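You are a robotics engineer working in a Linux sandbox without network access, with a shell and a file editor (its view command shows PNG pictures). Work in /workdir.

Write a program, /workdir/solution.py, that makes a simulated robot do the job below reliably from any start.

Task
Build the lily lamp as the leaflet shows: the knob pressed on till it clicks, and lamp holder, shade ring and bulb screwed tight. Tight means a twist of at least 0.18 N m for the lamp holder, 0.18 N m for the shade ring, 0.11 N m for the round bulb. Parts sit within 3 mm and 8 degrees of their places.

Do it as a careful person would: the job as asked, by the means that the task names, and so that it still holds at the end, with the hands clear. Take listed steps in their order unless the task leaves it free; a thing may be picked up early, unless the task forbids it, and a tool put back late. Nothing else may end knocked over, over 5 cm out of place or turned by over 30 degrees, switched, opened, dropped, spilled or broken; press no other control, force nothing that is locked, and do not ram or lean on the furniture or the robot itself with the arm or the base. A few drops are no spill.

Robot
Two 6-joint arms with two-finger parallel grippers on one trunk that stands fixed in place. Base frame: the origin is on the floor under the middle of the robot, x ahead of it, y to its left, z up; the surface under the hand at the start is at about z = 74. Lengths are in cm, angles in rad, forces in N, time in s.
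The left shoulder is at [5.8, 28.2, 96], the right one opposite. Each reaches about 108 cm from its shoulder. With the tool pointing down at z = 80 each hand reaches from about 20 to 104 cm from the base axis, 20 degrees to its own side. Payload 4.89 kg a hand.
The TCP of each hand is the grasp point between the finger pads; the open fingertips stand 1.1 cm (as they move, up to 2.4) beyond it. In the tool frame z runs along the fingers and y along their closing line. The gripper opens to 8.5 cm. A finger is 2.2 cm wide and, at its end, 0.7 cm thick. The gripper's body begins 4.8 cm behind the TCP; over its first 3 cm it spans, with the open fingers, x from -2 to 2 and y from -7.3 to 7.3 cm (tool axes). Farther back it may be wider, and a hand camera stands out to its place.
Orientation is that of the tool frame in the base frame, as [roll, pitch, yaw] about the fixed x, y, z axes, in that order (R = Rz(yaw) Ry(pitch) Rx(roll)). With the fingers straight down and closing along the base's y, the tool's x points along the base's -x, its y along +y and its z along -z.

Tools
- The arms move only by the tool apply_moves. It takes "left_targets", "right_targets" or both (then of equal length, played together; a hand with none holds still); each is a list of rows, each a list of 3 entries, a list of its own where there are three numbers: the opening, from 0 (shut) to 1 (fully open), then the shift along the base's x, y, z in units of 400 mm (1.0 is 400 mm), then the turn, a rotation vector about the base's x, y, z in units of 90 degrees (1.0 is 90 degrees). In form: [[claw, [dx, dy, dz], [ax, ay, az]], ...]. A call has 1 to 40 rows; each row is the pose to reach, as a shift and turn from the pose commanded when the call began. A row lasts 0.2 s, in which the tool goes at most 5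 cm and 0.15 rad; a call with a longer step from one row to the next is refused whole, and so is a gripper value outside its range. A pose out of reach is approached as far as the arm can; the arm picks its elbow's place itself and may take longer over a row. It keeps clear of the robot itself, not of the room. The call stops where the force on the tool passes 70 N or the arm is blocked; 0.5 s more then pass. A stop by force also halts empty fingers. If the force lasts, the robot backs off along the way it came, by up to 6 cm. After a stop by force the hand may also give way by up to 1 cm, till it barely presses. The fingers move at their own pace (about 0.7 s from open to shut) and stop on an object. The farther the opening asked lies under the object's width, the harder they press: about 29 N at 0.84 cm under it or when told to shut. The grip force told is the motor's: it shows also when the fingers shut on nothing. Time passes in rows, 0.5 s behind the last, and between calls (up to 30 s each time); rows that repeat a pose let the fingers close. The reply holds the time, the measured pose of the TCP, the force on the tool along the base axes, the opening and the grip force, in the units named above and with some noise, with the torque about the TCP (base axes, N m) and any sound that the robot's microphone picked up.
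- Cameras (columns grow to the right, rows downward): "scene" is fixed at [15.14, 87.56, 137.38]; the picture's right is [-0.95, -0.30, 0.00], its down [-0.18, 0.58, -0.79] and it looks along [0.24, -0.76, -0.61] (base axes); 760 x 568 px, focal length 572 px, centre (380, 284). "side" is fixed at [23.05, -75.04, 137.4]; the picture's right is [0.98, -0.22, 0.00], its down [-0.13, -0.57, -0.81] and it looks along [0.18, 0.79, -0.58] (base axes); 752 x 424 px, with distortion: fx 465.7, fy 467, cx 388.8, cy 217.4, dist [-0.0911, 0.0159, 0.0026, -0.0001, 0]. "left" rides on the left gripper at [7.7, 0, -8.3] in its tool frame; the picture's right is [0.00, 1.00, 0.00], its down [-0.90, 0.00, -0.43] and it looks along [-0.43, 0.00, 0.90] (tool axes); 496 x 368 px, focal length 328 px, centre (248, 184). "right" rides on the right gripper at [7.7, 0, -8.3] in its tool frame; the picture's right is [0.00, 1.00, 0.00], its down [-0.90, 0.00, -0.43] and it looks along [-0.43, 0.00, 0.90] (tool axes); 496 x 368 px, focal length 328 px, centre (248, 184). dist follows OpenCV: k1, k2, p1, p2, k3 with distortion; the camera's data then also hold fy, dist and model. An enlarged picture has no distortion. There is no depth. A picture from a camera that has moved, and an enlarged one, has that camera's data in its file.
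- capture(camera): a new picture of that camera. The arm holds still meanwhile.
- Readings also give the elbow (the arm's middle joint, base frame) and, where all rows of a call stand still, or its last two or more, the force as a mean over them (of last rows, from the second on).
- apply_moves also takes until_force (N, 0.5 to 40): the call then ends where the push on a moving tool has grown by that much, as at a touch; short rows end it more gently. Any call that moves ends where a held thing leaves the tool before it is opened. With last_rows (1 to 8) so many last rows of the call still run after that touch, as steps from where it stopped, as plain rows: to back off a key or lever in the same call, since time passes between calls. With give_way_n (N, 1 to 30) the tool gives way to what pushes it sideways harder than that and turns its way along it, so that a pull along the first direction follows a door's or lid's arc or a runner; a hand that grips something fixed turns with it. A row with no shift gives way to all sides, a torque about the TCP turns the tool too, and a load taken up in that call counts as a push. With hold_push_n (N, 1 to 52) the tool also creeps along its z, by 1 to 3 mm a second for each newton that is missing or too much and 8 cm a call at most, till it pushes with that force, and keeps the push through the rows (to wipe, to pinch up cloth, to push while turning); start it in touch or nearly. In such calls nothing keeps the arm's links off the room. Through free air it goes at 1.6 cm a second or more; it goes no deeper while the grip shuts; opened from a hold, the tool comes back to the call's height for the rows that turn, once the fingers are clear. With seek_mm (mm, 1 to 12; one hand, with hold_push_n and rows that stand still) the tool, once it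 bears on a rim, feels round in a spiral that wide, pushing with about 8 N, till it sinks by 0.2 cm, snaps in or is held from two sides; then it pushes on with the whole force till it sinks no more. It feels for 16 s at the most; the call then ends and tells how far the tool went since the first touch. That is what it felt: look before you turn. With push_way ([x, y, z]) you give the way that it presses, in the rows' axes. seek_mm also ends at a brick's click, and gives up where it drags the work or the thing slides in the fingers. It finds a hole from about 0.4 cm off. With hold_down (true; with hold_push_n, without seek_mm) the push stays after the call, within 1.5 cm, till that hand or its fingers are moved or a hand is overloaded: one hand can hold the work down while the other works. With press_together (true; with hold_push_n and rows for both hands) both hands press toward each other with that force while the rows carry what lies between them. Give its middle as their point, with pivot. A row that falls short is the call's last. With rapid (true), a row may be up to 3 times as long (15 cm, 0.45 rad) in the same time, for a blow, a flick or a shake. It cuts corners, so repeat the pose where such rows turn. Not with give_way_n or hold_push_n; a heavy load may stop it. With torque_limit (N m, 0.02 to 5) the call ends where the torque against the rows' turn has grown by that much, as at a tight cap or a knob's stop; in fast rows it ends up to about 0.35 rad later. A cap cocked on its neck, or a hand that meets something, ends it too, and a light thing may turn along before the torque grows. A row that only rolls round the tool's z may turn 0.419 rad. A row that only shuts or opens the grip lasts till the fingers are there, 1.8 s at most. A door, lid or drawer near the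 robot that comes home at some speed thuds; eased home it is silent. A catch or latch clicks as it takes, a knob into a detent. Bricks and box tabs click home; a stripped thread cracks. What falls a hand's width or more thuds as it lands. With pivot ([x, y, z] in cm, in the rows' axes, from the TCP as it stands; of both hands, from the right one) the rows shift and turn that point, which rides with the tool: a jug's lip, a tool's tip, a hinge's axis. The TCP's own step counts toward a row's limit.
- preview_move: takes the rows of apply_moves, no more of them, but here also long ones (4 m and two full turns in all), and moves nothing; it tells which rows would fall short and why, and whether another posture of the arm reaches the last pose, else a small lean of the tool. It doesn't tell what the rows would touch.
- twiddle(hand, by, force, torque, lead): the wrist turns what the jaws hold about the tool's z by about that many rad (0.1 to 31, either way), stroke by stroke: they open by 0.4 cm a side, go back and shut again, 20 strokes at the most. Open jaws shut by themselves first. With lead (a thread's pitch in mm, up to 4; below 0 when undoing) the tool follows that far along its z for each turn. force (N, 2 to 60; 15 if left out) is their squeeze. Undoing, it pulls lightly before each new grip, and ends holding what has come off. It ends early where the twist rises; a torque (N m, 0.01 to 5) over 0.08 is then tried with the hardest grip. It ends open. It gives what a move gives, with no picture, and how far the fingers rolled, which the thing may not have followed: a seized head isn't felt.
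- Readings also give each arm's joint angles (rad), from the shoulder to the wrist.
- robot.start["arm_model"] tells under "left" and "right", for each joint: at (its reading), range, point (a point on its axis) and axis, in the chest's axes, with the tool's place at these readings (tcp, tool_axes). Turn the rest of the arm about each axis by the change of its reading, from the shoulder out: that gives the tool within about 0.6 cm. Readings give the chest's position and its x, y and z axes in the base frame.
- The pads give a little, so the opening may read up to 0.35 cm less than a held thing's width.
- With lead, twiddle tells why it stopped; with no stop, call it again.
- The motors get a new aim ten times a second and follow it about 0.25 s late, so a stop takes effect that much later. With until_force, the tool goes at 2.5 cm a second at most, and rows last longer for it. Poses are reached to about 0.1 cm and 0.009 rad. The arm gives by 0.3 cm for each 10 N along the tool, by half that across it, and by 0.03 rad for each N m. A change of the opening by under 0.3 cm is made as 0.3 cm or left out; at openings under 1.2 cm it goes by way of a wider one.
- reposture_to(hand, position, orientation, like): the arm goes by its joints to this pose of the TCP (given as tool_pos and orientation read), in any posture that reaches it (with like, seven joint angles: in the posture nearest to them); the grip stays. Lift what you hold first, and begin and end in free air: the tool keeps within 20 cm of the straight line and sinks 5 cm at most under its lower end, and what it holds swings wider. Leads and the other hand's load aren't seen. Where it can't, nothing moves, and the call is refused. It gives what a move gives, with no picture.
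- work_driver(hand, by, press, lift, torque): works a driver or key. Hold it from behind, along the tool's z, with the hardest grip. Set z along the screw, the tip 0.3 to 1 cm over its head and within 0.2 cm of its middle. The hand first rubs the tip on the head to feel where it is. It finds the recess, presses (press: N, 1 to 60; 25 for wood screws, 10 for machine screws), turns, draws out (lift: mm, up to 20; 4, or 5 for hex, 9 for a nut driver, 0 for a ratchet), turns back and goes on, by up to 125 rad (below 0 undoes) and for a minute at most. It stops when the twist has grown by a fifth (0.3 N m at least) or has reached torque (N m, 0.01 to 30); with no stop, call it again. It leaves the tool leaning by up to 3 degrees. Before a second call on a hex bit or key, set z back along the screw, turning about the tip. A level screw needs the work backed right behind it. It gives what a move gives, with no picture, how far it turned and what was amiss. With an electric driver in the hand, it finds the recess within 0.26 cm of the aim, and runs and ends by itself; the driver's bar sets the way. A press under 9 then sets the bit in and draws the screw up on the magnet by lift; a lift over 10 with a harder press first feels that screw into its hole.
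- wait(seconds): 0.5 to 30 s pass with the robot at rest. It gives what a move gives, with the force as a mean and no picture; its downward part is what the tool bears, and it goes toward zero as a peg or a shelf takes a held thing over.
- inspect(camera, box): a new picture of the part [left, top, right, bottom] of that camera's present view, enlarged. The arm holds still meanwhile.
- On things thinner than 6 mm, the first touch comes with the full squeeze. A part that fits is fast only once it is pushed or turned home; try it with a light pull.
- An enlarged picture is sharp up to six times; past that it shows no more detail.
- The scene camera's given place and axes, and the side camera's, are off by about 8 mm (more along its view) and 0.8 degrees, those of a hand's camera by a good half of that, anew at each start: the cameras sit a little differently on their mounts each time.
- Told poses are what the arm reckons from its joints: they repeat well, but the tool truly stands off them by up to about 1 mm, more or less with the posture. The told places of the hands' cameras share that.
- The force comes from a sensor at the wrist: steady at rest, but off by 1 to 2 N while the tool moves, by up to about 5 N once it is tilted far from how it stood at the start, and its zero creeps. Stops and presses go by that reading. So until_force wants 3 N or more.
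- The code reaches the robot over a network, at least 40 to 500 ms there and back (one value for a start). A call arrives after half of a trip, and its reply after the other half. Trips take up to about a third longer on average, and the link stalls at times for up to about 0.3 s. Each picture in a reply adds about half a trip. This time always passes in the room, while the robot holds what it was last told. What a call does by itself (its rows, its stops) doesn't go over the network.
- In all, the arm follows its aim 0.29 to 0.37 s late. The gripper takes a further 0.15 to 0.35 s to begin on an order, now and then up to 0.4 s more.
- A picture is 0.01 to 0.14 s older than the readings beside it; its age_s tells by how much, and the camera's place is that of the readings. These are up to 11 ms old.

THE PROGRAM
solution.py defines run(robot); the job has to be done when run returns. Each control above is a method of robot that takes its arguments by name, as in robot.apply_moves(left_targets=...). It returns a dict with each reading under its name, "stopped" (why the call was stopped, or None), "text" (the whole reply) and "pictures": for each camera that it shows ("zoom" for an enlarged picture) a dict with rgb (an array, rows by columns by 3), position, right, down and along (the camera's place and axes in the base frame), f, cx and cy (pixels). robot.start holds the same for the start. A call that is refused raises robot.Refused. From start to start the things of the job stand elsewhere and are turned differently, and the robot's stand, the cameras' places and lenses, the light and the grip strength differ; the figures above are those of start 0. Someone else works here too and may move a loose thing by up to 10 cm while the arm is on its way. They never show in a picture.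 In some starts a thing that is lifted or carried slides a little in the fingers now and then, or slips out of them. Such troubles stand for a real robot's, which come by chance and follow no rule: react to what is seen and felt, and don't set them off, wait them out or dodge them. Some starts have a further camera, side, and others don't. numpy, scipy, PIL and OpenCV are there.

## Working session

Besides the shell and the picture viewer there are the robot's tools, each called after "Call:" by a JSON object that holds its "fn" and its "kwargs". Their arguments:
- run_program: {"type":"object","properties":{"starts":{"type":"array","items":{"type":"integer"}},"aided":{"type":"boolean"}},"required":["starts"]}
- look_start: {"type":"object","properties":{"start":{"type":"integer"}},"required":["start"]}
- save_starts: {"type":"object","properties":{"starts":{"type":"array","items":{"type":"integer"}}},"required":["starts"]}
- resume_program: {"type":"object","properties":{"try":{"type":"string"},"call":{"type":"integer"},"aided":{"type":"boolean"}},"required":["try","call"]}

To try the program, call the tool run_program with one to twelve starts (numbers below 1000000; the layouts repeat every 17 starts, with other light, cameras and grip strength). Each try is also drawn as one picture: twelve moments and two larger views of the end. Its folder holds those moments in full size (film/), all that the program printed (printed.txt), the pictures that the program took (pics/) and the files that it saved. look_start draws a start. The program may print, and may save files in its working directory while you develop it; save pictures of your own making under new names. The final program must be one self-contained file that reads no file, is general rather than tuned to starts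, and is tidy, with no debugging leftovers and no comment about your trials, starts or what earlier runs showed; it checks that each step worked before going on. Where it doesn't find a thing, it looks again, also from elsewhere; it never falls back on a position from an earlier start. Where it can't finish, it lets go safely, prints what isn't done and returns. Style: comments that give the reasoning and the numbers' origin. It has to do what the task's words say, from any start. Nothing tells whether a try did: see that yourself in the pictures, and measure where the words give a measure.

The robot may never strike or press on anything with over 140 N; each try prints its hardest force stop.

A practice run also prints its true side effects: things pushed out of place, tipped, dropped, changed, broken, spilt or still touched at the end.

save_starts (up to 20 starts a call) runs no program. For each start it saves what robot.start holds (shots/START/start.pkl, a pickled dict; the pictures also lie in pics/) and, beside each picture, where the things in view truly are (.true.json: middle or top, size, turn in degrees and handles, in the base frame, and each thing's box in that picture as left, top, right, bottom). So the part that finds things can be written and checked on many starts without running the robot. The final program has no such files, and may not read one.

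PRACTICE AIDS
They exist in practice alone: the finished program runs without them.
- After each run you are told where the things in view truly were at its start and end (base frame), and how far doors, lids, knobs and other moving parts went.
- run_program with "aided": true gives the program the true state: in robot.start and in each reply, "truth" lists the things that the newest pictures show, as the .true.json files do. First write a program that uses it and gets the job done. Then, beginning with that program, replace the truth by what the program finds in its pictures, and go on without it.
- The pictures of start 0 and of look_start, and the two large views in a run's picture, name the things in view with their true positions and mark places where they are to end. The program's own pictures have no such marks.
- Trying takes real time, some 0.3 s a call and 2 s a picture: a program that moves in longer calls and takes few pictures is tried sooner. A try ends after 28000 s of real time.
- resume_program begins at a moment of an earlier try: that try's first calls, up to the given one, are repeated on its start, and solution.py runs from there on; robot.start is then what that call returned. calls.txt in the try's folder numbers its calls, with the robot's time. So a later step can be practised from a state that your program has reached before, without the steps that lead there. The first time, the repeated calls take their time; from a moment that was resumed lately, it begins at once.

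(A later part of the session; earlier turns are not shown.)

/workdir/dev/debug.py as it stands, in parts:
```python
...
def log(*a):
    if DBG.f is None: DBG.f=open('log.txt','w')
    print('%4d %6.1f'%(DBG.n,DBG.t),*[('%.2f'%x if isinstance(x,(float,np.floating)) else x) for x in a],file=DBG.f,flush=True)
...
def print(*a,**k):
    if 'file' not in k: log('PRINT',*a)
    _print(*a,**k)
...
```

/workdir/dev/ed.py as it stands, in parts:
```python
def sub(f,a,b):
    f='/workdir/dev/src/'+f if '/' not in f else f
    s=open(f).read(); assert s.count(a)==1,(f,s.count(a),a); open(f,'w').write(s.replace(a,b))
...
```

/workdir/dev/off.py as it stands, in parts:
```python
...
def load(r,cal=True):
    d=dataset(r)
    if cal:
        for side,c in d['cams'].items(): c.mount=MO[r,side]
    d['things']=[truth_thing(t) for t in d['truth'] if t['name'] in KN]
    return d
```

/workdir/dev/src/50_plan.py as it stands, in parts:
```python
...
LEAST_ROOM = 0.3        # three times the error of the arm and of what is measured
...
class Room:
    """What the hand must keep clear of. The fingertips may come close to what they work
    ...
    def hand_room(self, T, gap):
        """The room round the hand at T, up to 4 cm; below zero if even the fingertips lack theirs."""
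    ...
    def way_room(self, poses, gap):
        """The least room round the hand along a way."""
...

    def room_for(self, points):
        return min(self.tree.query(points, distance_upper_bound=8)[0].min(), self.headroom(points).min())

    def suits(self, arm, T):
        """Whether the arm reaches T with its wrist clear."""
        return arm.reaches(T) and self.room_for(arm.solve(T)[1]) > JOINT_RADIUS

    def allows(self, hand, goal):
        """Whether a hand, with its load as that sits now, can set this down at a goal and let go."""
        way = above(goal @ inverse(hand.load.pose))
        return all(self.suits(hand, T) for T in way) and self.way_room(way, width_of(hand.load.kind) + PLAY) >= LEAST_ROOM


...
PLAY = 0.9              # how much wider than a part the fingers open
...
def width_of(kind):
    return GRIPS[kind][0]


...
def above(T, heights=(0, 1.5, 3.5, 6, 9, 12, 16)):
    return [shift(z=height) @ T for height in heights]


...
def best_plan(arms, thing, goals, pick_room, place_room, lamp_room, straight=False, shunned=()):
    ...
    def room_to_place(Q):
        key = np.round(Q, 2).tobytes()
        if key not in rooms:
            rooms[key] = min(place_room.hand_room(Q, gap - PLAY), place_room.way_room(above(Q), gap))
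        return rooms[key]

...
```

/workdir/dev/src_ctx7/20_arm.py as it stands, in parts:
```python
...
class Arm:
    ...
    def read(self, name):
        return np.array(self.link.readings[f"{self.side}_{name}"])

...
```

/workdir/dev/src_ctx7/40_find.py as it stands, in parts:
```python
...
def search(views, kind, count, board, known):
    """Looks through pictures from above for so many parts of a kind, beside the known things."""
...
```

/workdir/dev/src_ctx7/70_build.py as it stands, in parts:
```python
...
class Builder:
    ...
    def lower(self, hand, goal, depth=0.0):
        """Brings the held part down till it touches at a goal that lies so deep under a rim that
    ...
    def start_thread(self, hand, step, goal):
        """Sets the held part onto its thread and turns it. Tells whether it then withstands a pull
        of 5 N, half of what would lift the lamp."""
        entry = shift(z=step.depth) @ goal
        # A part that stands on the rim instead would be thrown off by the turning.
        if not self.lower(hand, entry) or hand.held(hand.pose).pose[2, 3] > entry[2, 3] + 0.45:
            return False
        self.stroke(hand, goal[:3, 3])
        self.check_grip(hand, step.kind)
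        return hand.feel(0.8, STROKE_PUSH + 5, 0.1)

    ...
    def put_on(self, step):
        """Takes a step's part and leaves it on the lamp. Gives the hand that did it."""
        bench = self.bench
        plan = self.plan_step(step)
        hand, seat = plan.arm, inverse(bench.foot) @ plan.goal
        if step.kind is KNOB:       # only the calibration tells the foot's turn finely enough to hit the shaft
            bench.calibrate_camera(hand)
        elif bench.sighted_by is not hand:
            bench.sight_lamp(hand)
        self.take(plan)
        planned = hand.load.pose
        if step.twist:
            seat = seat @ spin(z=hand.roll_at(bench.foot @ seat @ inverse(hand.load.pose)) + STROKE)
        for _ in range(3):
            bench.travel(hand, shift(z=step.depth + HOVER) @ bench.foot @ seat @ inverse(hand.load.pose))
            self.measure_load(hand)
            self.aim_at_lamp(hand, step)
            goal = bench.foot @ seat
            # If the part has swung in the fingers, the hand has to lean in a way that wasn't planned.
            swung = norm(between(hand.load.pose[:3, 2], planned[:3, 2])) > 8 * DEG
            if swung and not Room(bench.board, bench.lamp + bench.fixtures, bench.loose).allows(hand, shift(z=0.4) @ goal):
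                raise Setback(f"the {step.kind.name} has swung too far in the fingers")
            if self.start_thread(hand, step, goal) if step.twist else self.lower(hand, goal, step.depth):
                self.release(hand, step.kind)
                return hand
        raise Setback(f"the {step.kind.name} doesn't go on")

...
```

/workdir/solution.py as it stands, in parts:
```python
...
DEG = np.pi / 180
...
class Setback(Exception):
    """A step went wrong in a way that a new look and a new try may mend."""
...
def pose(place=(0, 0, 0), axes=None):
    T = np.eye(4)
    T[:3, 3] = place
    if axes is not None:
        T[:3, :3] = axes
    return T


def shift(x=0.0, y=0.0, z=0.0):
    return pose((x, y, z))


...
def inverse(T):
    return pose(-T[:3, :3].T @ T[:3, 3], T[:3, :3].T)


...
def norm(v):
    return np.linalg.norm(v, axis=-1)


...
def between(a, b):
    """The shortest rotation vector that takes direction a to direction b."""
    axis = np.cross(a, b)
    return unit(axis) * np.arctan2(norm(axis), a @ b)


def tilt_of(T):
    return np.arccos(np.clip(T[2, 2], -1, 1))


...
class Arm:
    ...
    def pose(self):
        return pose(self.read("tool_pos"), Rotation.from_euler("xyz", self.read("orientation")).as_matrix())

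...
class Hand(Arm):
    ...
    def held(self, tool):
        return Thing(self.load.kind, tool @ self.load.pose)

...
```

```bash
cd /workdir; grep -E "==|turn |ramp|sight|aim moved" runs/027_start59/log.txt | cut -c1-200 | head -90
```

```text
  32   82.5 == take_stock
  50  125.4   sight right moved [-0.01  0.01] 0.00 err [-0.01  0.03  0.  ] tilt 0/0 yawerr 0.1
  50  125.4     fit find_threaded worth 0.14 shift [ 0.14 -0.75  0.34] turn [ 1.15  0.79 -0.72]
 104  263.0 == mount 0 knob
 120  302.0     fit take worth 0.72 shift [0.08 0.03 0.  ] turn [ 0.   -0.    0.43]
 129  328.8   aim moved [-0.03 -0.04] 0.00 err [-0.   -0.03  0.  ] tilt 0/0 yawerr 0.3
 135  341.6 == press
 143  365.7     fit find_threaded worth 0.71 shift [0.01 0.01 0.18] turn [-0.34 -2.12 -2.75]
 143  365.7 == mount 1 sleeve
 146  377.4     fit take worth 0.82 shift [-0.02 -0.01 -0.  ] turn [ 0.01 -0.01  0.3 ]
 155  402.1   aim moved [-0.01 -0.01] 0.00 err [-0.02 -0.04  0.  ] tilt 0/0 yawerr 0.3
 166  430.8     fit find_threaded worth 0.70 shift [ 0.08 -0.02  0.07] turn [-0.32 -2.05  5.87]
 166  430.8 == mount 2 leaf
 169  438.8     fit take worth 0.80 shift [ 0.02 -0.03 -0.  ] turn [0.01 0.   0.11]
 178  465.3   aim moved [0.05 0.02] 0.00 err [ 0.04 -0.02  0.  ] tilt 0/0 yawerr 0.3
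 189  491.3     fit find_threaded worth 0.67 shift [-0.02 -0.06  0.02] turn [-0.86  2.58  0.68]
 189  491.3 == mount 3 sleeve
 192  499.4     fit take worth 0.83 shift [ 0.02  0.   -0.  ] turn [ 0.    0.01 -0.57]
 201  524.3   aim moved [-0.01 -0.03] 0.00 err [ 0.02 -0.05  0.  ] tilt 0/0 yawerr 0.3
 212  549.4     fit find_threaded worth 0.65 shift [ 0.07 -0.02 -0.05] turn [-0.16 -0.51 -1.91]
 212  549.4 == mount 4 leaf
 215  557.0     fit take worth 0.76 shift [-0.01 -0.06 -0.  ] turn [-0.01 -0.   -0.  ]
 224  582.1   aim moved [0.02 0.03] 0.00 err [ 0.04 -0.02  0.  ] tilt 0/0 yawerr 0.3
 235  605.0     fit find_threaded worth 0.70 shift [ 0.12  0.02 -0.03] turn [-0.44  1.75  0.48]
 235  605.0 == mount 5 sleeve
 238  611.8     fit take worth 0.79 shift [-0.02  0.   -0.  ] turn [-0.   -0.01  0.19]
 247  637.0   aim moved [-0.   -0.01] 0.00 err [ 0.04 -0.04  0.  ] tilt 0/0 yawerr 0.3
 258  659.0     fit find_threaded worth 0.64 shift [ 0.02 -0.01  0.01] turn [ 0.35 -0.62 -9.23]
 258  659.0 == mount 6 calyx
 261  664.4     fit take worth 0.77 shift [-0.01  0.   -0.  ] turn [-0.01  0.01  0.01]
 270  688.9   aim moved [0.01 0.04] 0.00 err [0.04 0.   0.  ] tilt 0/0 yawerr 0.3
 281  712.0     fit find_threaded worth 0.58 shift [-0.05 -0.07  0.02] turn [-0.79 -0.35  0.08]
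 281  712.0 == mount 7 lamp holder
 286  726.9   sight right moved [-0.08  0.08] 0.00 err [-0.04  0.08  0.  ] tilt 0/0 yawerr 0.3
 289  732.6     fit take worth 0.74 shift [ 0.01 -0.04  0.  ] turn [0.01 0.01 0.26]
 298  762.9   aim moved [-0.02 -0.11] 0.00 err [-0.06 -0.03  0.  ] tilt 0/0 yawerr 0.3
 302  778.3     turn False roll 2.75 z 19.56 19.44 F [ 0.2 -0.6  4.2] M [ 0.08 -0.02  0.01] gap 2.76
 305  783.6 == screw
 311  802.1     turn False roll 2.75 z 18.98 18.86 F [-0.7  0.2  3.5] M [0.   0.08 0.02] gap 2.72
 317  819.8     turn False roll 2.75 z 18.98 18.86 F [ 0.5 -0.1  3.7] M [ 0.   -0.01  0.04] gap 2.72
 323  838.2     turn False roll 2.75 z 18.95 18.85 F [0.3 1.  4. ] M [0.02 0.04 0.02] gap 2.76
 329  853.2     turn True roll 0.37 z 18.98 18.94 F [0.6 0.5 1.7] M [ 0.04 -0.01 -0.11] gap 2.76
 360  886.5     ramp [0.09 0.09 0.09 0.1  0.13 0.1  0.12 0.13 0.14 0.16 0.18 0.16 0.17 0.22 0.25 0.25 0.23 0.27 0.3  0.32 0.37]
 367  900.4     fit find_threaded worth 0.57 shift [0.03 0.01 0.05] turn [-0.32  0.43  3.71]
 367  900.4 == mount 8 large whorl
 372  915.8   sight left moved [0.05 0.  ] 0.00 err [-0.01 -0.03  0.  ] tilt 0/0 yawerr 0.3
 375  922.4     fit take worth 0.74 shift [-0.   -0.04  0.  ] turn [-0.02 -0.02  0.05]
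 384  948.7   aim moved [0.01 0.01] 0.00 err [-0.   -0.02  0.  ] tilt 0/0 yawerr 0.3
 395  974.1     fit find_threaded worth 0.60 shift [ 0.   -0.07 -0.01] turn [-0.11 -0.34  0.09]
 395  974.1 == mount 9 medium whorl
 400  989.8   sight right moved [-0.04  0.04] 0.00 err [-0.05  0.02  0.  ] tilt 0/0 yawerr 0.3
 403  995.4     fit take worth 0.68 shift [-0.01  0.04  0.  ] turn [ 0.03 -0.04 -0.05]
 412 1021.3   aim moved [ 0.01 -0.  ] 0.00 err [-0.03  0.02  0.  ] tilt 0/0 yawerr 0.3
 423 1045.4     fit find_threaded worth 0.70 shift [-0.01 -0.08  0.06] turn [-0.04 -0.19  0.1 ]
 423 1045.4 == mount 10 small whorl
 426 1052.0     fit take worth 0.63 shift [-0.03  0.07  0.  ] turn [ 0.02 -0.01 -0.05]
 435 1079.5   aim moved [-0.03 -0.01] 0.00 err [-0.07  0.01  0.  ] tilt 0/0 yawerr 0.3
 446 1105.8     fit find_threaded worth 0.63 shift [ 0.12 -0.07  0.07] turn [-0.16 -0.13 -0.13]
 446 1105.8     fit find_threaded worth 0.64 shift [ 0.12 -0.07  0.07] turn [ -0.15  -0.14 -12.13]
 446 1105.8     fit find_threaded worth 0.22 shift [ 0.1  -0.06  0.07] turn [-0.32 -1.1  -1.99]
 446 1105.8     fit find_threaded worth 0.23 shift [ 0.13 -0.06  0.08] turn [-0.22  0.2   2.85]
 446 1105.8     fit find_threaded worth 0.63 shift [ 0.12 -0.07  0.07] turn [-0.11 -0.1  11.87]
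 446 1105.8     fit find_threaded worth 0.63 shift [ 0.12 -0.07  0.07] turn [-0.09 -0.11 -0.12]
 446 1105.8 == mount 11 shade ring
 449 1114.4     fit take worth 0.66 shift [0.04 0.09 0.  ] turn [ 0.01 -0.   -0.16]
 469 1167.4     fit take worth 0.64 shift [-0.02  0.12  0.  ] turn [ 0.   -0.01  0.5 ]
 478 1196.4   aim moved [-0.02  0.01] 0.00 err [-0.09  0.01  0.  ] tilt 0/0 yawerr 0.3
 482 1214.5     turn False roll 2.74 z 21.32 21.16 F [-3.4 -0.7  4.3] M [-0.22 -0.16  0.04] gap 4.20
 485 1219.8 == screw
 491 1239.0     turn False roll 2.75 z 21.07 20.94 F [3.2 0.9 3.3] M [-0.01  0.1   0.02] gap 4.04
 497 1257.1     turn True roll 2.03 z 21.05 20.92 F [-2.  -2.3  2.2] M [ 0.05 -0.29 -0.1 ] gap 4.20
 517 1280.9     ramp [0.09 0.1  0.14 0.14 0.18 0.18 0.19 0.24 0.31 0.31]
 524 1294.6     fit find_threaded worth 0.54 shift [-0.07  0.12 -0.06] turn [-1.65  0.55 -2.49]
 524 1294.6 == mount 12 bulb
 528 1309.2     fit take worth 0.71 shift [-0.04 -0.01  0.  ] turn [ 0.01 -0.01  0.05]
 552 1381.9   sight right moved [-0.06  0.07] -10.71 err [ 0.06 -0.02  0.  ] tilt 0/0 yawerr -0.4
 555 1388.2     fit take worth 0.69 shift [0.   0.04 0.  ] turn [-0.    0.   -0.52]
 564 1417.4   aim moved [-0.08  0.01] 0.00 err [-0.03 -0.01  0.  ] tilt 0/0 yawerr -0.4
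 568 1432.9     turn False roll 2.75 z 24.25 24.02 F [ 0.  -0.1  3.5] M [ 0.03 -0.06  0.03] gap 4.04
 571 1438.2 == screw
 577 1456.9     turn False roll 2.75 z 23.54 23.27 F [0.2 0.2 4.3] M [ 0.06 -0.02  0.01] gap 4.00
 583 1476.2     turn False roll 2.75 z 23.57 23.34 F [0.8 0.  4.2] M [0.03 0.07 0.02] gap 4.04
 589 1489.0     turn True roll -0.69 z 23.54 23.42 F [-0.2  0.5  2. ] M [ 0.   -0.06 -0.12] gap 3.88
 605 1507.8     ramp [0.14 0.14 0.15 0.14 0.17 0.17]
 612 1522.4     fit find_threaded worth 0.55 shift [0.02 0.01 0.02] turn [ 0.81 -0.04 -0.06]
 612 1522.4 == step_back
 617 1536.9     fit step_back worth 0.71 shift [ 0.05 -0.06 -0.  ] turn [-0.17 -0.54 -2.6 ]
 617 1536.9     fit step_back worth 0.67 shift [ 0.02 -0.05  0.04] turn [-0.45 -0.55 -3.26]
 617 1536.9     fit step_back worth 0.62 shift [ 0.13 -0.05 -0.03] turn [-0.14 -0.42 -4.25]
```

```bash
cd /workdir; awk '$1>=430 && $1<=458' runs/027_start57/log.txt | cut -c1-220; echo; awk '$1>=281 && $1<=307' runs/027_start60/log.txt | cut -c1-220; cat dev/slips.py; python dev/slips.py 027 2>&1 | cut -c1-200 | tail -40
```

```text
 430 1184.0     fit find_threaded worth 0.64 shift [ 0.02  0.   -0.02] turn [-0.15  0.4   3.56]
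 430 1184.0     colour 0.72
 430 1184.0   threaded err [0.   0.09 0.04] tilt 0/0
 430 1184.0   confirm seen err [0.   0.09 0.04] tilt 0/0 SEAT err [-0.02  0.09  0.06] tilt 0/0
 430 1184.0 == mount 8 large whorl
 434 1192.8     fit_lamp n 1135 worth 0.69
 434 1192.8   sight left moved [ 0.01 -0.  ] 0.00 err [-0.01  0.09  0.  ] tilt 0/0 yawerr 1.3
 434 1192.8   take large whorl left [76.   36.57 76.7 ] lean 0 0 cost 0.59
 437 1199.2     fit take worth 0.79 shift [-0.03 -0.05  0.  ] turn [-0.02  0.01  0.06]
 437 1199.2     colour 0.84
 440 1212.8   took gap 4.07
 445 1227.8     fit_load worth 0.53
 445 1227.8   load moved [-0.06  0.01 -0.05] [-0.42 -0.5  -0.15] old err [-0.04  0.09  0.  ] tilt 0/0 yawerr 0.3 new err [0.01 0.07 0.05] tilt 1/0 yawerr 0.5
 446 1227.8     fit_lamp n 77 worth 0.72
 446 1227.8   aim moved [-0.03  0.05] 0.00 err [-0.04  0.14  0.  ] tilt 0/0 yawerr 1.3
 448 1235.2     feel False [-2.53  3.5   0.4 ] bottom [-0.02  0.02 19.66] F [-0.4  0.2  0.2] 
 449 1239.0     feel False [-1.24  3.5   0.1 ] bottom [-0.01  0.   18.46] F [-0.2  0.   0.9] 
 450 1241.9     feel False [-3.16 10.    0.4 ] bottom [ 0.05 -0.04 15.27] F [ 0.6 -0.6  0.4] 
 451 1244.9     feel True [-1.17  4.    0.1 ] bottom [ 0.04 -0.03 14.79] F [ 0.1 -0.1  1.1] 
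 457 1256.8     fit find_threaded worth 0.67 shift [-0.01  0.    0.01] turn [-0.23  0.04 -4.96]
 457 1256.8     colour 0.85
 457 1256.8   threaded err [-0.05  0.04  0.01] tilt 0/0 yawerr 0.3
 457 1256.8 PRINT Step 9: the large whorl doesn't sit right.
 457 1256.8 == take_stock

 283  775.6     fit find_threaded worth 0.68 shift [-0.02 -0.   -0.03] turn [ 0.16  0.38 -2.64]
 283  775.6     colour 0.88
 283  775.6   threaded err [-0.04 -0.03 -0.04] tilt 0/180
 283  775.6   confirm seen err [-0.04 -0.03 -0.04] tilt 0/180 SEAT err [-0.02 -0.03 -0.01] tilt 0/180
 283  775.6 == mount 6 calyx
 283  775.6   take calyx left [66.82 13.93 75.48] lean 0 0 cost 0.30
 286  784.1     fit take worth 0.85 shift [-0.    0.02 -0.  ] turn [-0.01 -0.    0.05]
 286  784.1     colour 0.97
 289  796.4   took gap 2.55
 294  809.9     fit_load worth 0.70
 294  809.9   load moved [ 0.   -0.01  0.  ] [-0.02 -0.65 -0.08] old err [0.01 0.   0.01] tilt 0/0 yawerr -0.2 new err [ 0.02 -0.    0.01] tilt 1/0 yawerr -0.1
 295  809.9     fit_lamp n 270 worth 0.70
 295  809.9   aim moved [0.03 0.1 ] 0.00 err [0.01 0.07 0.  ] tilt 0/0 yawerr -0.0
 297  815.9     feel False [-2.55  3.5   0.4 ] bottom [-0.04 -0.04 15.41] F [-0.5 -0.2  1.4] 
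 298  819.4     feel False [-1.14  3.5   0.1 ] bottom [-0.04 -0.05 14.25] F [-0.3  0.4  1.5] 
 299  820.9     feel False [-0.75 10.    0.4 ] bottom [-0.01 -0.02 13.52] F [-0.6  0.   0.9] 
 300  823.6     feel True [-1.22  4.    0.1 ] bottom [-0.01 -0.03 12.98] F [-0.7 -0.2  2. ] 
 306  835.4     fit find_threaded worth 0.67 shift [ 0.07 -0.11  0.04] turn [-0.67 -0.03 11.57]
 306  835.4     colour 0.96
 306  835.4   threaded err [ 0.01 -0.06  0.04] tilt 1/0 yawerr -0.5
 306  835.4 PRINT Step 7: the calyx doesn't sit right.
 306  835.4 == take_stock
import sys,glob,re,numpy as np
for b in sys.argv[1:]:
  for run in sorted(glob.glob(f'/workdir/runs/{b}_*')):
    kind=None; first=False
    for l in open(run+'/log.txt'):
        m=re.search(r'  take (.*?) (left|right) .*lean (\d+)',l)
        if m: kind=m[1]+' lean '+m[3]; first=True
        if 'load moved' in l:
            v=[np.array(x.split(),float) for x in re.findall(r'\[([^\]]*)\]',l)]; t=re.findall(r'tilt (\d+)/(\d+)',l)
            fold=lambda x:min(int(x),abs(180-int(x)))
            if len(v)==4 and (np.linalg.norm(v[2])>0.2 or np.linalg.norm(v[3])>0.2 or abs(fold(t[0][0])-fold(t[0][1]))>3 or abs(fold(t[1][0])-fold(t[1][1]))>2): print(run[-7:],kind,'FIRST' if first else '',l.strip()[:170].replace('load moved',''))
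            first=False
start51 leaf lean 50 FIRST 233  660.0    [-0.03 -0.02 -0.02] [ 4.53  0.85 -3.68] old err [-0.31 -0.1   0.02] tilt 0/0 yawerr -4.6 new err [0.01 0.08 0.02] tilt 1/0 yawerr 1.2
start51 bulb lean 25 FIRST 531 1428.9    [0.05 0.05 0.04] [-1.67  0.99 -1.71] old err [ 0.17 -0.14  0.03] tilt 0/2 new err [ 0.09 -0.05  0.06] tilt 2/2
start51 bulb lean 0 FIRST 557 1506.2    [-0.04  0.02 -0.03] [ 7.14 -2.26 -5.38] old err [ 0.11 -0.06  0.03] tilt 0/8 new err [-0.02  0.05  0.07] tilt 8/8
start52 sleeve lean 50 FIRST 303  751.0    [-0.04  0.   -0.03] [-0.62 -3.22 -0.83] old err [0.   0.04 0.01] tilt 0/176 new err [0.03 0.05 0.06] tilt 3/176
start52 shade ring lean 0 FIRST 512 1239.5    [ 0.1   0.01 -0.89] [-0.21 -0.45  2.11] old err [-0.04  0.09 -0.87] tilt 0/1 new err [0.03 0.01 0.03] tilt 1/1
start53 leaf lean 30  190  572.5    [0.02 0.   0.01] [ 0.14  0.37 -0.13] old err [-0.02  0.17  0.1 ] tilt 1/1 yawerr -0.2 new err [-0.02  0.18  0.11] tilt 1/1 yawerr -0.1
start53 bulb lean 31 FIRST 547 1536.3    [0.   0.01 0.  ] [4.23 0.5  7.8 ] old err [ 0.16  0.03 -0.02] tilt 0/9 new err [ 0.   -0.04 -0.  ] tilt 8/9
start54 knob lean 20 FIRST 128  347.4    [-0.09  0.01  0.28] [-1.9   0.04  4.95] old err [ 0.11 -0.    0.28] tilt 0/1 new err [ 0.11  0.01 -0.01] tilt 0/1
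start54 leaf lean 20 FIRST 238  663.3    [ 0.03 -0.01 -0.22] [ 1.45  0.5  -5.33] old err [-0.35 -0.09 -0.09] tilt 0/1 yawerr -5.0 new err [0.03 0.03 0.08] tilt 1/1 yawerr 0.5
start54 shade ring lean 18 FIRST 476 1257.5    [0.08 0.02 0.06] [ 5.08 -1.16 -5.48] old err [0.01 0.03 0.14] tilt 0/5 new err [0.08 0.04 0.08] tilt 5/5
start54 bulb lean 61 FIRST 534 1405.0    [-0.02  0.04 -0.02] [ 6.36 -0.32 -0.19] old err [ 0.06 -0.12 -0.13] tilt 0/7 new err [ 0.01 -0.03 -0.11] tilt 7/7
start55 leaf lean 0 FIRST 221  601.0    [-0.12 -0.03 -0.09] [ 0.06  0.06 -6.23] old err [-0.49 -0.1  -0.07] tilt 0/1 yawerr -6.3 new err [-0.01 -0.    0.02] tilt 1/1 yawerr -0.0
start55 shade ring lean 0 FIRST 463 1242.4    [ 0.1   0.01 -0.21] [0.37 0.02 0.45] old err [-0.01 -0.06 -0.01] tilt 0/0 new err [ 0.09 -0.05  0.21] tilt 0/0
start55 bulb lean 51 FIRST 514 1373.1    [-0.24  0.03  0.06] [ 7.09  0.76 -0.16] old err [-0.08 -0.01 -0.08] tilt 0/7 new err [ 0.15  0.08 -0.04] tilt 7/7
start55 bulb lean 0 FIRST 540 1443.2    [-0.07 -0.01 -0.06] [-4.99  0.36 -1.67] old err [-0.    0.05 -0.08] tilt 0/5 new err [-0.03 -0.06 -0.02] tilt 5/5
start56 leaf lean 0 FIRST 322  946.8    [-0.06  0.   -0.04] [-0.25  0.27 -5.87] old err [-0.39 -0.08  0.03] tilt 0/0 yawerr -5.9 new err [0.04 0.06 0.04] tilt 0/0 yawerr -0.0
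start57 leaf lean 0 FIRST 288  827.4    [-0.13  0.02 -0.11] [ 0.42 -3.36  7.92] old err [ 0.51  0.21 -0.29] tilt 0/5 yawerr 7.4 new err [ 0.   -0.06  0.02] tilt 4/5 yawerr -0.5
start57 bulb lean 51 FIRST 639 1779.0    [-0.11 -0.06 -0.1 ] [-4.2   1.39  5.27] old err [ 0.1   0.04 -0.09] tilt 0/6 new err [0.04 0.1  0.04] tilt 6/6
start58 leaf lean 0 FIRST 223  568.2    [-0.04 -0.02 -0.03] [-0.02 -0.05 -8.88] old err [-0.49 -0.35 -0.02] tilt 0/0 yawerr -9.0 new err [ 0.08 -0.1   0.01] tilt 0/0 yawerr -0.1
start58 lamp holder lean 0 FIRST 292  737.1    [-0.07 -0.01  0.43] [-0.12 -0.5  -1.37] old err [-0.03 -0.1   0.35] tilt 0/1 new err [-0.08 -0.04 -0.08] tilt 1/1
start59 lamp holder lean 0 FIRST 297  762.9    [-0.01  0.01  0.25] [0.1  0.11 0.34] old err [-0.02  0.05  0.31] tilt 0/0 new err [-0.03  0.03  0.06] tilt 0/0
start59 bulb lean 41 FIRST 536 1337.1    [-0.06 -0.04 -0.04] [-7.07 -0.07  6.08] old err [-0.1   0.09 -0.07] tilt 0/9 new err [-0.01 -0.05  0.02] tilt 9/9
start60 sleeve lean 30 FIRST 215  589.0    [-0.05 -0.01 -0.03] [ 1.23 -0.34  2.31] old err [ 0.12  0.08 -0.16] tilt 0/1 new err [ 0.14  0.1  -0.11] tilt 0/1
start60 sleeve lean 30  224  620.4    [ 0.16  0.   -0.2 ] [0.94 0.76 1.68] old err [ 0.19  0.1  -0.06] tilt 0/1 new err [ 0.08 -0.11  0.03] tilt 1/1
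start60 leaf lean 0 FIRST 248  688.9    [-0.16 -0.01 -0.27] [  0.17   2.9  -13.99] old err [-0.93 -0.37 -0.02] tilt 0/3 yawerr -13.8 new err [ 0.07 -0.    0.06] tilt 3/3 yawerr 0.2
```

```bash
cd /workdir; python - <<'E'
import glob,re,collections
D=collections.defaultdict(list)
for run in sorted(glob.glob('/workdir/runs/02[567]_*')):
    L=open(run+'/log.txt').read().split('\n'); kind=None; prev=None
    for l in L:
        m=re.search(r'== mount \d+ (.*)',l)
        if m: kind=m[1]
        if ' turn ' in l and 'roll' in l and prev and 'feel' in prev and 'fit' not in l:
            z=float(re.search(r'bottom \[([^\]]*)\]',prev)[1].split()[2]); D[kind].append((z,l.split()[3][0],float(l.split()[5])))
        prev=l
for k,v in D.items(): print(k,sorted(x[0] for x in v),[x for x in v if x[1]=='T'])
E
```

```text
lamp holder [14.6, 14.62, 14.64, 14.66, 14.66, 14.66, 14.67, 14.67, 14.67, 14.68, 14.68, 14.68, 14.68, 14.68, 14.68, 14.68, 14.68, 14.68, 14.69, 14.69, 14.69, 14.69, 14.7, 14.7, 14.7, 14.71, 14.78, 14.8] []
shade ring [18.8, 18.84, 18.84, 18.85, 18.87, 18.87, 18.87, 18.87, 18.87, 18.87, 18.88, 18.88, 18.88, 18.88, 18.89, 18.89, 18.9, 18.9, 18.91, 18.91, 19.01, 19.02, 19.02, 19.04, 19.08, 19.09, 19.11] [(19.02, 'T', -2.42)]
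bulb [18.29, 18.31, 18.32, 18.33, 18.35, 18.35, 18.35, 18.36, 18.36, 18.36, 18.36, 18.36, 18.36, 18.36, 18.36, 18.37, 18.37, 18.37, 18.37, 18.37, 18.37, 18.38, 18.39, 18.43, 18.45, 18.53, 19.02] [(19.02, 'T', 0.94)]
```

```bash
cd /workdir; grep -l "" runs/*/log.txt | wc -l; grep -E "PRINT|heard|stopped" runs/*/log.txt | grep -vE "is built|snap|sank" | sed 's/runs\///; s/\/log.txt//' | cut -c1-200
```

```text
56
016_start17: 114  282.3   stopped stopped in row 10 (left hand): the force on the tool changed by as much as was asked; the commanded pose now lies on the row's line, as far along as the tool got
016_start17: 117  286.8   stopped stopped in row 8 (left hand): the force on the tool changed by as much as was asked; the commanded pose now lies on the row's line, as far along as the tool got
016_start17: 121  296.4   stopped stopped in row 17 (left hand): the force on the tool changed by as much as was asked; the commanded pose now lies on the row's line, as far along as the tool got
016_start17: 145  363.8   stopped stopped in row 8 (right hand): the force on the tool changed by as much as was asked; the commanded pose now lies on the row's line, as far along as the tool got
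016_start17: 169  428.1   stopped stopped in row 7 (left hand): the force on the tool changed by as much as was asked; the commanded pose now lies on the row's line, as far along as the tool got
016_start17: 188  477.0   stopped stopped in row 9 (left hand): the force on the tool changed by as much as was asked; the commanded pose now lies on the row's line, as far along as the tool got
016_start17: 207  526.1   stopped stopped in row 9 (left hand): the force on the tool changed by as much as was asked; the commanded pose now lies on the row's line, as far along as the tool got
016_start17: 224  567.2   stopped stopped in row 10 (left hand): the force on the tool changed by as much as was asked; the commanded pose now lies on the row's line, as far along as the tool got
016_start17: 229  578.2   stopped stopped in row 10 (left hand): the force on the tool changed by as much as was asked; the commanded pose now lies on the row's line, as far along as the tool got
016_start17: 248  620.8   stopped stopped in row 10 (left hand): the force on the tool changed by as much as was asked; the commanded pose now lies on the row's line, as far along as the tool got
016_start17: 265  663.5   stopped stopped in row 10 (left hand): the force on the tool changed by as much as was asked; the commanded pose now lies on the row's line, as far along as the tool got
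016_start22: 110  284.6   stopped stopped in row 17 (right hand): the force on the tool changed by as much as was asked; the commanded pose now lies on the row's line, as far along as the tool got
016_start22: 134  352.5   stopped stopped in row 8 (left hand): the force on the tool changed by as much as was asked; the commanded pose now lies on the row's line, as far along as the tool got
016_start22: 153  398.3   stopped stopped in row 8 (left hand): the force on the tool changed by as much as was asked; the commanded pose now lies on the row's line, as far along as the tool got
016_start22: 177  458.5   stopped stopped in row 8 (right hand): the force on the tool changed by as much as was asked; the commanded pose now lies on the row's line, as far along as the tool got
016_start22:    raise Setback(f"the {self.side} arm didn't get through: {stopped or 'out of reach'}")
016_start26: 114  270.0   stopped stopped in row 10 (left hand): the force on the tool changed by as much as was asked; the commanded pose now lies on the row's line, as far along as the tool got
016_start26: 117  274.6   stopped stopped in row 9 (left hand): the force on the tool changed by as much as was asked; the commanded pose now lies on the row's line, as far along as the tool got
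016_start26: 120  279.3   stopped stopped in row 9 (left hand): the force on the tool changed by as much as was asked; the commanded pose now lies on the row's line, as far along as the tool got
016_start26: 123  284.1   stopped stopped in row 9 (left hand): the force on the tool changed by as much as was asked; the commanded pose now lies on the row's line, as far along as the tool got
016_start26: 126  288.9   stopped stopped in row 9 (left hand): the force on the tool changed by as much as was asked; the commanded pose now lies on the row's line, as far along as the tool got
016_start26: 129  293.7   stopped stopped in row 9 (left hand): the force on the tool changed by as much as was asked; the commanded pose now lies on the row's line, as far along as the tool got
016_start26: 132  298.4   stopped stopped in row 9 (left hand): the force on the tool changed by as much as was asked; the commanded pose now lies on the row's line, as far along as the tool got
016_start26: 135  303.0   stopped stopped in row 8 (left hand): the force on the tool changed by as much as was asked; the commanded pose now lies on the row's line, as far along as the tool got
016_start26: 138  307.6   stopped stopped in row 8 (left hand): the force on the tool changed by as much as was asked; the commanded pose now lies on the row's line, as far along as the tool got
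016_start26: 141  312.4   stopped stopped in row 9 (left hand): the force on the tool changed by as much as was asked; the commanded pose now lies on the row's line, as far along as the tool got
016_start26: 144  317.2   stopped stopped in row 9 (left hand): the force on the tool changed by as much as was asked; the commanded pose now lies on the row's line, as far along as the tool got
016_start26: 147  321.9   stopped stopped in row 9 (left hand): the force on the tool changed by as much as was asked; the commanded pose now lies on the row's line, as far along as the tool got
016_start26: 150  326.4   stopped stopped in row 8 (left hand): the force on the tool changed by as much as was asked; the commanded pose now lies on the row's line, as far along as the tool got
016_start26: 153  331.0   stopped stopped in row 8 (left hand): the force on the tool changed by as much as was asked; the commanded pose now lies on the row's line, as far along as the tool got
016_start26: 156  335.9   stopped stopped in row 9 (left hand): the force on the tool changed by as much as was asked; the commanded pose now lies on the row's line, as far along as the tool got
016_start26: 159  340.5   stopped stopped in row 8 (left hand): the force on the tool changed by as much as was asked; the commanded pose now lies on the row's line, as far along as the tool got
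016_start26: 162  345.1   stopped stopped in row 8 (left hand): the force on the tool changed by as much as was asked; the commanded pose now lies on the row's line, as far along as the tool got
016_start29: 112  260.1   stopped stopped in row 10 (left hand): the force on the tool changed by as much as was asked; the commanded pose now lies on the row's line, as far along as the tool got
016_start29: 115  264.6   stopped stopped in row 8 (left hand): the force on the tool changed by as much as was asked; the commanded pose now lies on the row's line, as far along as the tool got
016_start29: 118  269.1   stopped stopped in row 9 (left hand): the force on the tool changed by as much as was asked; the commanded pose now lies on the row's line, as far along as the tool got
016_start29: 121  273.4   stopped stopped in row 7 (left hand): the force on the tool changed by as much as was asked; the commanded pose now lies on the row's line, as far along as the tool got
016_start29: 124  278.0   stopped stopped in row 9 (left hand): the force on the tool changed by as much as was asked; the commanded pose now lies on the row's line, as far along as the tool got
016_start29: 127  282.4   stopped stopped in row 8 (left hand): the force on the tool changed by as much as was asked; the commanded pose now lies on the row's line, as far along as the tool got
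016_start29: 130  286.8   stopped stopped in row 8 (left hand): the force on the tool changed by as much as was asked; the commanded pose now lies on the row's line, as far along as the tool got
016_start29: 133  291.1   stopped stopped in row 7 (left hand): the force on the tool changed by as much as was asked; the commanded pose now lies on the row's line, as far along as the tool got
016_start29: 136  295.4   stopped stopped in row 8 (left hand): the force on the tool changed by as much as was asked; the commanded pose now lies on the row's line, as far along as the tool got
016_start29: 139  299.7   stopped stopped in row 7 (left hand): the force on the tool changed by as much as was asked; the commanded pose now lies on the row's line, as far along as the tool got
016_start29: 142  304.1   stopped stopped in row 8 (left hand): the force on the tool changed by as much as was asked; the commanded pose now lies on the row's line, as far along as the tool got
016_start29: 145  308.4   stopped stopped in row 8 (left hand): the force on the tool changed by as much as was asked; the commanded pose now lies on the row's line, as far along as the tool got
016_start29: 148  312.8   stopped stopped in row 8 (left hand): the force on the tool changed by as much as was asked; the commanded pose now lies on the row's line, as far along as the tool got
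016_start29: 151  317.3   stopped stopped in row 9 (left hand): the force on the tool changed by as much as was asked; the commanded pose now lies on the row's line, as far along as the tool got
016_start29: 154  321.8   stopped stopped in row 9 (left hand): the force on the tool changed by as much as was asked; the commanded pose now lies on the row's line, as far along as the tool got
016_start29: 157  326.1   stopped stopped in row 8 (left hand): the force on the tool changed by as much as was asked; the commanded pose now lies on the row's line, as far along as the tool got
016_start29: 160  330.5   stopped stopped in row 8 (left hand): the force on the tool changed by as much as was asked; the commanded pose now lies on the row's line, as far along as the tool got
017_start18: 108  301.1 PRINT Setback: the knob met nothing where it should sit.
017_start18: 109  305.0   heard pop
017_start18: 109  305.0 PRINT Setback: the left arm didn't get through: out of reach.
017_start18: 192  528.1 PRINT Setback: the knob met nothing where it should sit.
017_start18: 193  532.0   heard pop
017_start18:    raise Setback(f"the {self.side} arm didn't get through: {stopped or 'out of reach'}")
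017_start20: 247  600.4 PRINT Setback: the leaf doesn't go on.
017_start22: 182  472.1 PRINT Setback: the leaf can't be taken as it lies.
017_start22: 234  607.7 PRINT Setback: the leaf can't be taken as it lies.
017_start22: 286  740.7 PRINT Setback: the leaf can't be taken as it lies.
017_start23: 103  251.3 PRINT Setback: the knob met nothing where it should sit.
017_start23: 104  255.5 PRINT Setback: the right arm didn't get through: out of reach.
017_start23: 187  449.2 PRINT Setback: the knob met nothing where it should sit.
017_start23: 188  450.9   stopped stopped in row 6 (right hand): the held thing left the tool; the commanded pose is now the measured one
017_start23:    raise Setback(f"the {self.side} arm didn't get through: {stopped or 'out of reach'}")
017_start23:<run_path>.Setback: the right arm didn't get through: stopped in row 6 (right hand): the held thing left the tool; the commanded pose is now the measured one
017_start24: 109  291.3 PRINT Setback: the knob met nothing where it should sit.
017_start24: 110  294.8   heard pop
017_start24: 110  294.8 PRINT Setback: the right arm didn't get through: out of reach.
017_start24: 283  706.2 PRINT Setback: the leaf doesn't go on.
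017_start27: 311  803.7 PRINT Setback: the calyx doesn't go on.
020_start23:    raise Setback(f"the {self.side} arm didn't get through: {stopped or 'out of reach'}")
021_start30: 410  987.5 PRINT Step 12: the left arm didn't get through: out of reach.
021_start30: 423 1016.1 PRINT Step 12: the lamp isn't to be seen.
021_start30: 437 1050.5 PRINT Step 12: the lamp isn't to be seen.
021_start30: 451 1085.0 PRINT Step 12: the lamp isn't to be seen.
021_start30: 465 1119.3 PRINT Step 12: the lamp isn't to be seen.
021_start30: 466 1125.8 PRINT Not done: shade ring, bulb.
021_start32: 141  385.6 PRINT Step 2: the fingers didn't get the sleeve.
021_start32: 455 1167.0 PRINT Step 10: the right arm didn't get through: out of reach.
021_start32: 469 1202.5 PRINT Step 10: the lamp isn't to be seen.
021_start32: 483 1237.9 PRINT Step 10: the lamp isn't to be seen.
021_start32: 497 1273.8 PRINT Step 10: the lamp isn't to be seen.
021_start32: 511 1309.5 PRINT Step 10: the lamp isn't to be seen.
021_start32: 512 1316.0 PRINT Not done: medium whorl, small whorl, shade ring, bulb.
021_start34: 245  726.1 PRINT Step 7: the fingers didn't get the calyx.
021_start34: 532 1489.4 PRINT Step 13: the bulb doesn't go into its stand.
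021_start34: 556 1557.6 PRINT Step 13: the lamp isn't to be seen.
021_start34: 570 1598.2 PRINT Step 13: the lamp isn't to be seen.
021_start34: 584 1639.1 PRINT Step 13: the lamp isn't to be seen.
021_start34: 598 1679.9 PRINT Step 13: the lamp isn't to be seen.
021_start34: 599 1687.3 PRINT Not done: bulb.
021_start35: 123  299.5 PRINT Step 2: the fingers didn't get the sleeve.
021_start35: 530 1204.8 PRINT Step 13: the right arm has no free way.
021_start35: 531 1205.8 PRINT Step 13: the right arm has no free way.
021_start35: 532 1206.9 PRINT Step 13: the right arm has no free way.
021_start35: 533 1208.0 PRINT Step 13: the right arm has no free way.
021_start35: 534 1209.0 PRINT Step 13: the right arm has no free way.
021_start35: 535 1210.1 PRINT While clearing the hands: the right arm has no free way.
021_start35: 535 1210.1 PRINT Not done: bulb.
025_start32: 161  448.2 PRINT Step 3: the fingers didn't get the leaf.
025_start35: 479 1117.3 PRINT Step 13: the lamp isn't where it was.
025_start35: 514 1206.0 PRINT Step 13: the bulb isn't where it was.
025_start35: 541 1280.0 PRINT Step 13: the bulb isn't where it was.
025_start35: 568 1351.5 PRINT Step 13: the bulb isn't where it was.
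025_start35: 595 1423.9 PRINT Step 13: the bulb isn't where it was.
025_start35: 600 1437.8 PRINT Not done: bulb.
025_start36: 229  616.0 PRINT Step 5: the leaf doesn't sit right.
025_start36: 452 1145.2 PRINT Step 9: the large whorl doesn't sit right.
025_start36: 593 1511.7 PRINT Step 12: the shade ring isn't to be seen.
025_start36: 661 1703.3 PRINT Step 12: the shade ring isn't to be seen.
025_start36: 729 1892.2 PRINT Step 12: the shade ring isn't to be seen.
025_start36: 797 2082.0 PRINT Step 12: the shade ring isn't to be seen.
025_start36: 865 2270.7 PRINT Step 12: the shade ring isn't to be seen.
025_start36: 870 2287.6 PRINT Not done: shade ring, bulb.
025_start38: 128  326.1 PRINT Step 1: the left arm fell short.
025_start41: 332  896.2 PRINT Step 9: the large whorl isn't where it was.
025_start43: 254  685.3 PRINT Step 7: the fingers didn't get the calyx.
026_start35: 415  983.6 PRINT Step 10: the medium whorl doesn't sit right.
026_start35: 600 1450.3 PRINT Step 13: the bulb doesn't go into its stand.
026_start36: 121  340.9   stopped stopped in row 10 (right hand): the held thing left the tool; the commanded pose is now the measured one
026_start36: 121  340.9   FOLLOW the right arm didn't get through: stopped in row 10 (right hand): the held thing left the tool; the commanded pose is now the measured one [ 35.41 -16.43  88.64] [ 35.
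026_start36: 121  340.9 PRINT Step 1: the right arm didn't get through: stopped in row 10 (right hand): the held thing left the tool; the commanded pose is now the measured one.
026_start36: 657 1755.4 PRINT Step 13: the bulb doesn't go into its stand.
026_start38: 521 1357.2 PRINT Step 13: the bulb doesn't go into its stand.
026_start48: 552 1404.0 PRINT Step 13: the bulb doesn't go into its stand.
026_start48: 609 1561.1 PRINT Step 13: the bulb doesn't go into its stand.
026_start50: 539 1415.6 PRINT Step 13: the bulb doesn't go into its stand.
027_start52: 159  400.3 PRINT Step 3: the hand touched something on its way to the leaf.
027_start52: 661 1590.2 PRINT Not done: small whorl (turned too far).
027_start56: 251  741.4 PRINT Step 5: the fingers didn't get the leaf.
027_start57: 167  484.5 PRINT Step 3: the fingers didn't get the leaf.
027_start57: 457 1256.8 PRINT Step 9: the large whorl doesn't sit right.
027_start60: 306  835.4 PRINT Step 7: the calyx doesn't sit right.
```

```bash
cd /workdir; python - <<'E'
exec(open('/workdir/dev/ed.py').read())
sub('50_plan.py','''        way = above(goal @ inverse(hand.load.pose))
        return all(self.suits(hand, T) for T in way) and self.way_room(way, width_of(hand.load.kind) + PLAY) >= LEAST_ROOM
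''','''        Q = goal @ inverse(hand.load.pose)
        return all(self.suits(hand, T) for T in above(Q)) and self.placing_room(Q, hand.load.kind) >= LEAST_ROOM
''')
sub('50_plan.py','''    def room_for(self, points):
''','''    def placing_room(self, Q, kind):
        """The least room round a hand that sets a part down at Q, opens and rises."""
        return min(self.hand_room(Q, width_of(kind)), self.way_room(above(Q), width_of(kind) + PLAY))

    def room_for(self, points):
''')
sub('50_plan.py','''            rooms[key] = min(place_room.hand_room(Q, gap - PLAY), place_room.way_room(above(Q), gap))
''','''            rooms[key] = place_room.placing_room(Q, kind)
''')
sub('70_build.py','''            # If the part has swung in the fingers, the hand has to lean in a way that wasn't planned.
            swung = norm(between(hand.load.pose[:3, 2], planned[:3, 2])) > 8 * DEG
            if swung and not Room(bench.board, bench.lamp + bench.fixtures, bench.loose).allows(hand, shift(z=0.4) @ goal):
                raise Setback(f"the {step.kind.name} has swung too far in the fingers")
''','''            # If the part has slid or swung in the fingers, these go where they weren't planned to:
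            # they may stand out under the ring, say, and would take the whorl there round with them.
            slip, room = inverse(planned) @ hand.load.pose, Room(bench.board, bench.lamp + bench.fixtures, bench.loose)
            if (norm(slip[:3, 3]) > 0.3 or tilt_of(slip) > 8 * DEG) and not room.allows(hand, shift(z=0.4) @ goal):
                raise Setback(f"the {step.kind.name} has moved too far in the fingers")
''')
sub('70_build.py','''        if not self.lower(hand, entry) or hand.held(hand.pose).pose[2, 3] > entry[2, 3] + 0.45:
''','''        if not self.lower(hand, entry) or abs(hand.held(hand.pose).pose[2, 3] - entry[2, 3]) > 0.4:
''')
E
python dev/mk.py final; awk 'length>120{print FILENAME":"FNR": "length}' dev/src/*.py | wc -l; awk 'length>120{print FILENAME":"FNR": "$0}' dev/src/*.py; python -m pyflakes solution.py 2>&1 | head
```

```text
22
dev/src/12_parts.py:52: SLEEVE = Kind("sleeve", [tube(1.09, 2.78, 0.533, 0.634)], ["dark green"], reversible=True, tilts=(0, 25, 65, 90), lying=90)
dev/src/30_edges.py:171:     peak = offsets[2:-2] + step * np.clip(0.5 * (after - before) / np.maximum(2 * here - before - after, 1e-6), -0.5, 0.5)
dev/src/40_find.py:91:     seen = cloud[(cloud[:, 2] >= kind.painted[0]) & (cloud[:, 2] <= kind.painted[1])] @ M[:, :3, :3].transpose(0, 2, 1) + M[:, None, :3, 3]
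dev/src/40_find.py:92:     column, row = np.moveaxis(np.clip(np.round((view.pixels(seen) - centre) / scale) + half, 2, side - 3).astype(int), -1, 0)
dev/src/40_find.py:121:     scores, shifts = match_outlines(view, likeness, kind, about_middle(kind, axes, view.on_level(pixel, heights[0])), 0.6)
dev/src/40_find.py:170:                 found.append((score - 0.06 * (abs(tilt_of(thing.pose) - kind.tilts[0]) > 0.1) - 0.25 * behind, view, thing))
dev/src/40_find.py:212:         tries += [judged(Thing(kind, pose(best.middle, rot(turn)) @ shift(*-best.middle) @ best.pose), (0.3, 0.15, 0.08, 0.05))
dev/src/45_lamp.py:40:     scores = lamp_likeness(views, board, [thing for thing in things if thing.kind in (FOOT, CALYX, LARGE, MEDIUM, SMALL)],
dev/src/45_lamp.py:50:         return poses[lamp_likeness(views, board, [part for part in mounted if part.kind in (KNOB, LEAF)], poses).argmax()]
dev/src/50_plan.py:92:          LARGE: (4.1, (0.5,), BETWEEN_PETALS), MEDIUM: (4.1, (0.5,), BETWEEN_PETALS), SMALL: (4.1, (0.5,), BETWEEN_PETALS)}
dev/src/50_plan.py:216:             total += 0.01 * abs(arm.roll_at(P) - arm.roll_at(Q)) + 0.3 * max(0, abs(arm.roll_at(Q)) - 2.5, abs(arm.roll_at(P)) - 2.5)
dev/src/60_bench.py:150:         for hand, back, tilt, bearing in itertools.product(hands, (0, 10, 20), np.arange(4) * 15 * DEG, np.arange(12) * 30 * DEG):
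dev/src/60_bench.py:161:                 if (all(view.camera is hand.camera and way @ unit(view.eye[:3, 3] - at) < np.cos(28 * DEG) for view in views)
dev/src/60_bench.py:162:                         and all(room.suits(hand, X) and room.hand_room(X, hand.gap) > 2.5 for X in above(T, (0, 4, 8)))):
dev/src/60_bench.py:204:         for roll, distance, slant, pixel in ((-2.4, 27, 16, (248, 130)), (-0.8, 36, 16, (130, 110)), (0.8, 27, 16, (330, 130)),
dev/src/60_bench.py:205:                                              (2.4, 36, 16, (248, 170)), (0, 30, 36, (248, 130)), (0, 30, -4, (248, 130))):
dev/src/60_bench.py:207:             T = raised(hand.gaze(at, distance, np.arctan2(side[1], side[0]), slant * DEG, pixel), BOARD_LEVEL + ROD_TOP + 6)
dev/src/60_bench.py:273:                 best = max(best, (worth + colour_share(seen, views, self.board, screens), seen), key=lambda entry: entry[0])
dev/src/60_bench.py:301:                     guesses += search(views, kind, missing, self.board, self.lamp[int(number > 0):] + self.loose + guesses)
dev/src/70_build.py:53:             yield [pose(left.middle) @ spin(z=turn) @ pose(-left.middle) @ left.pose for turn in np.arange(0, 360, 15) * DEG]
dev/src/70_build.py:170:         places = (next((goal for goal in goals if room.allows(hand, goal)), None) for goals in self.resting_poses(self.taken))
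dev/src/70_build.py:215:         return self.turn_about(hand, centre, STROKE - hand.roll, hold_push_n=STROKE_PUSH, torque_limit=RISEN) is not None
python3.13: No module named pyflakes
```

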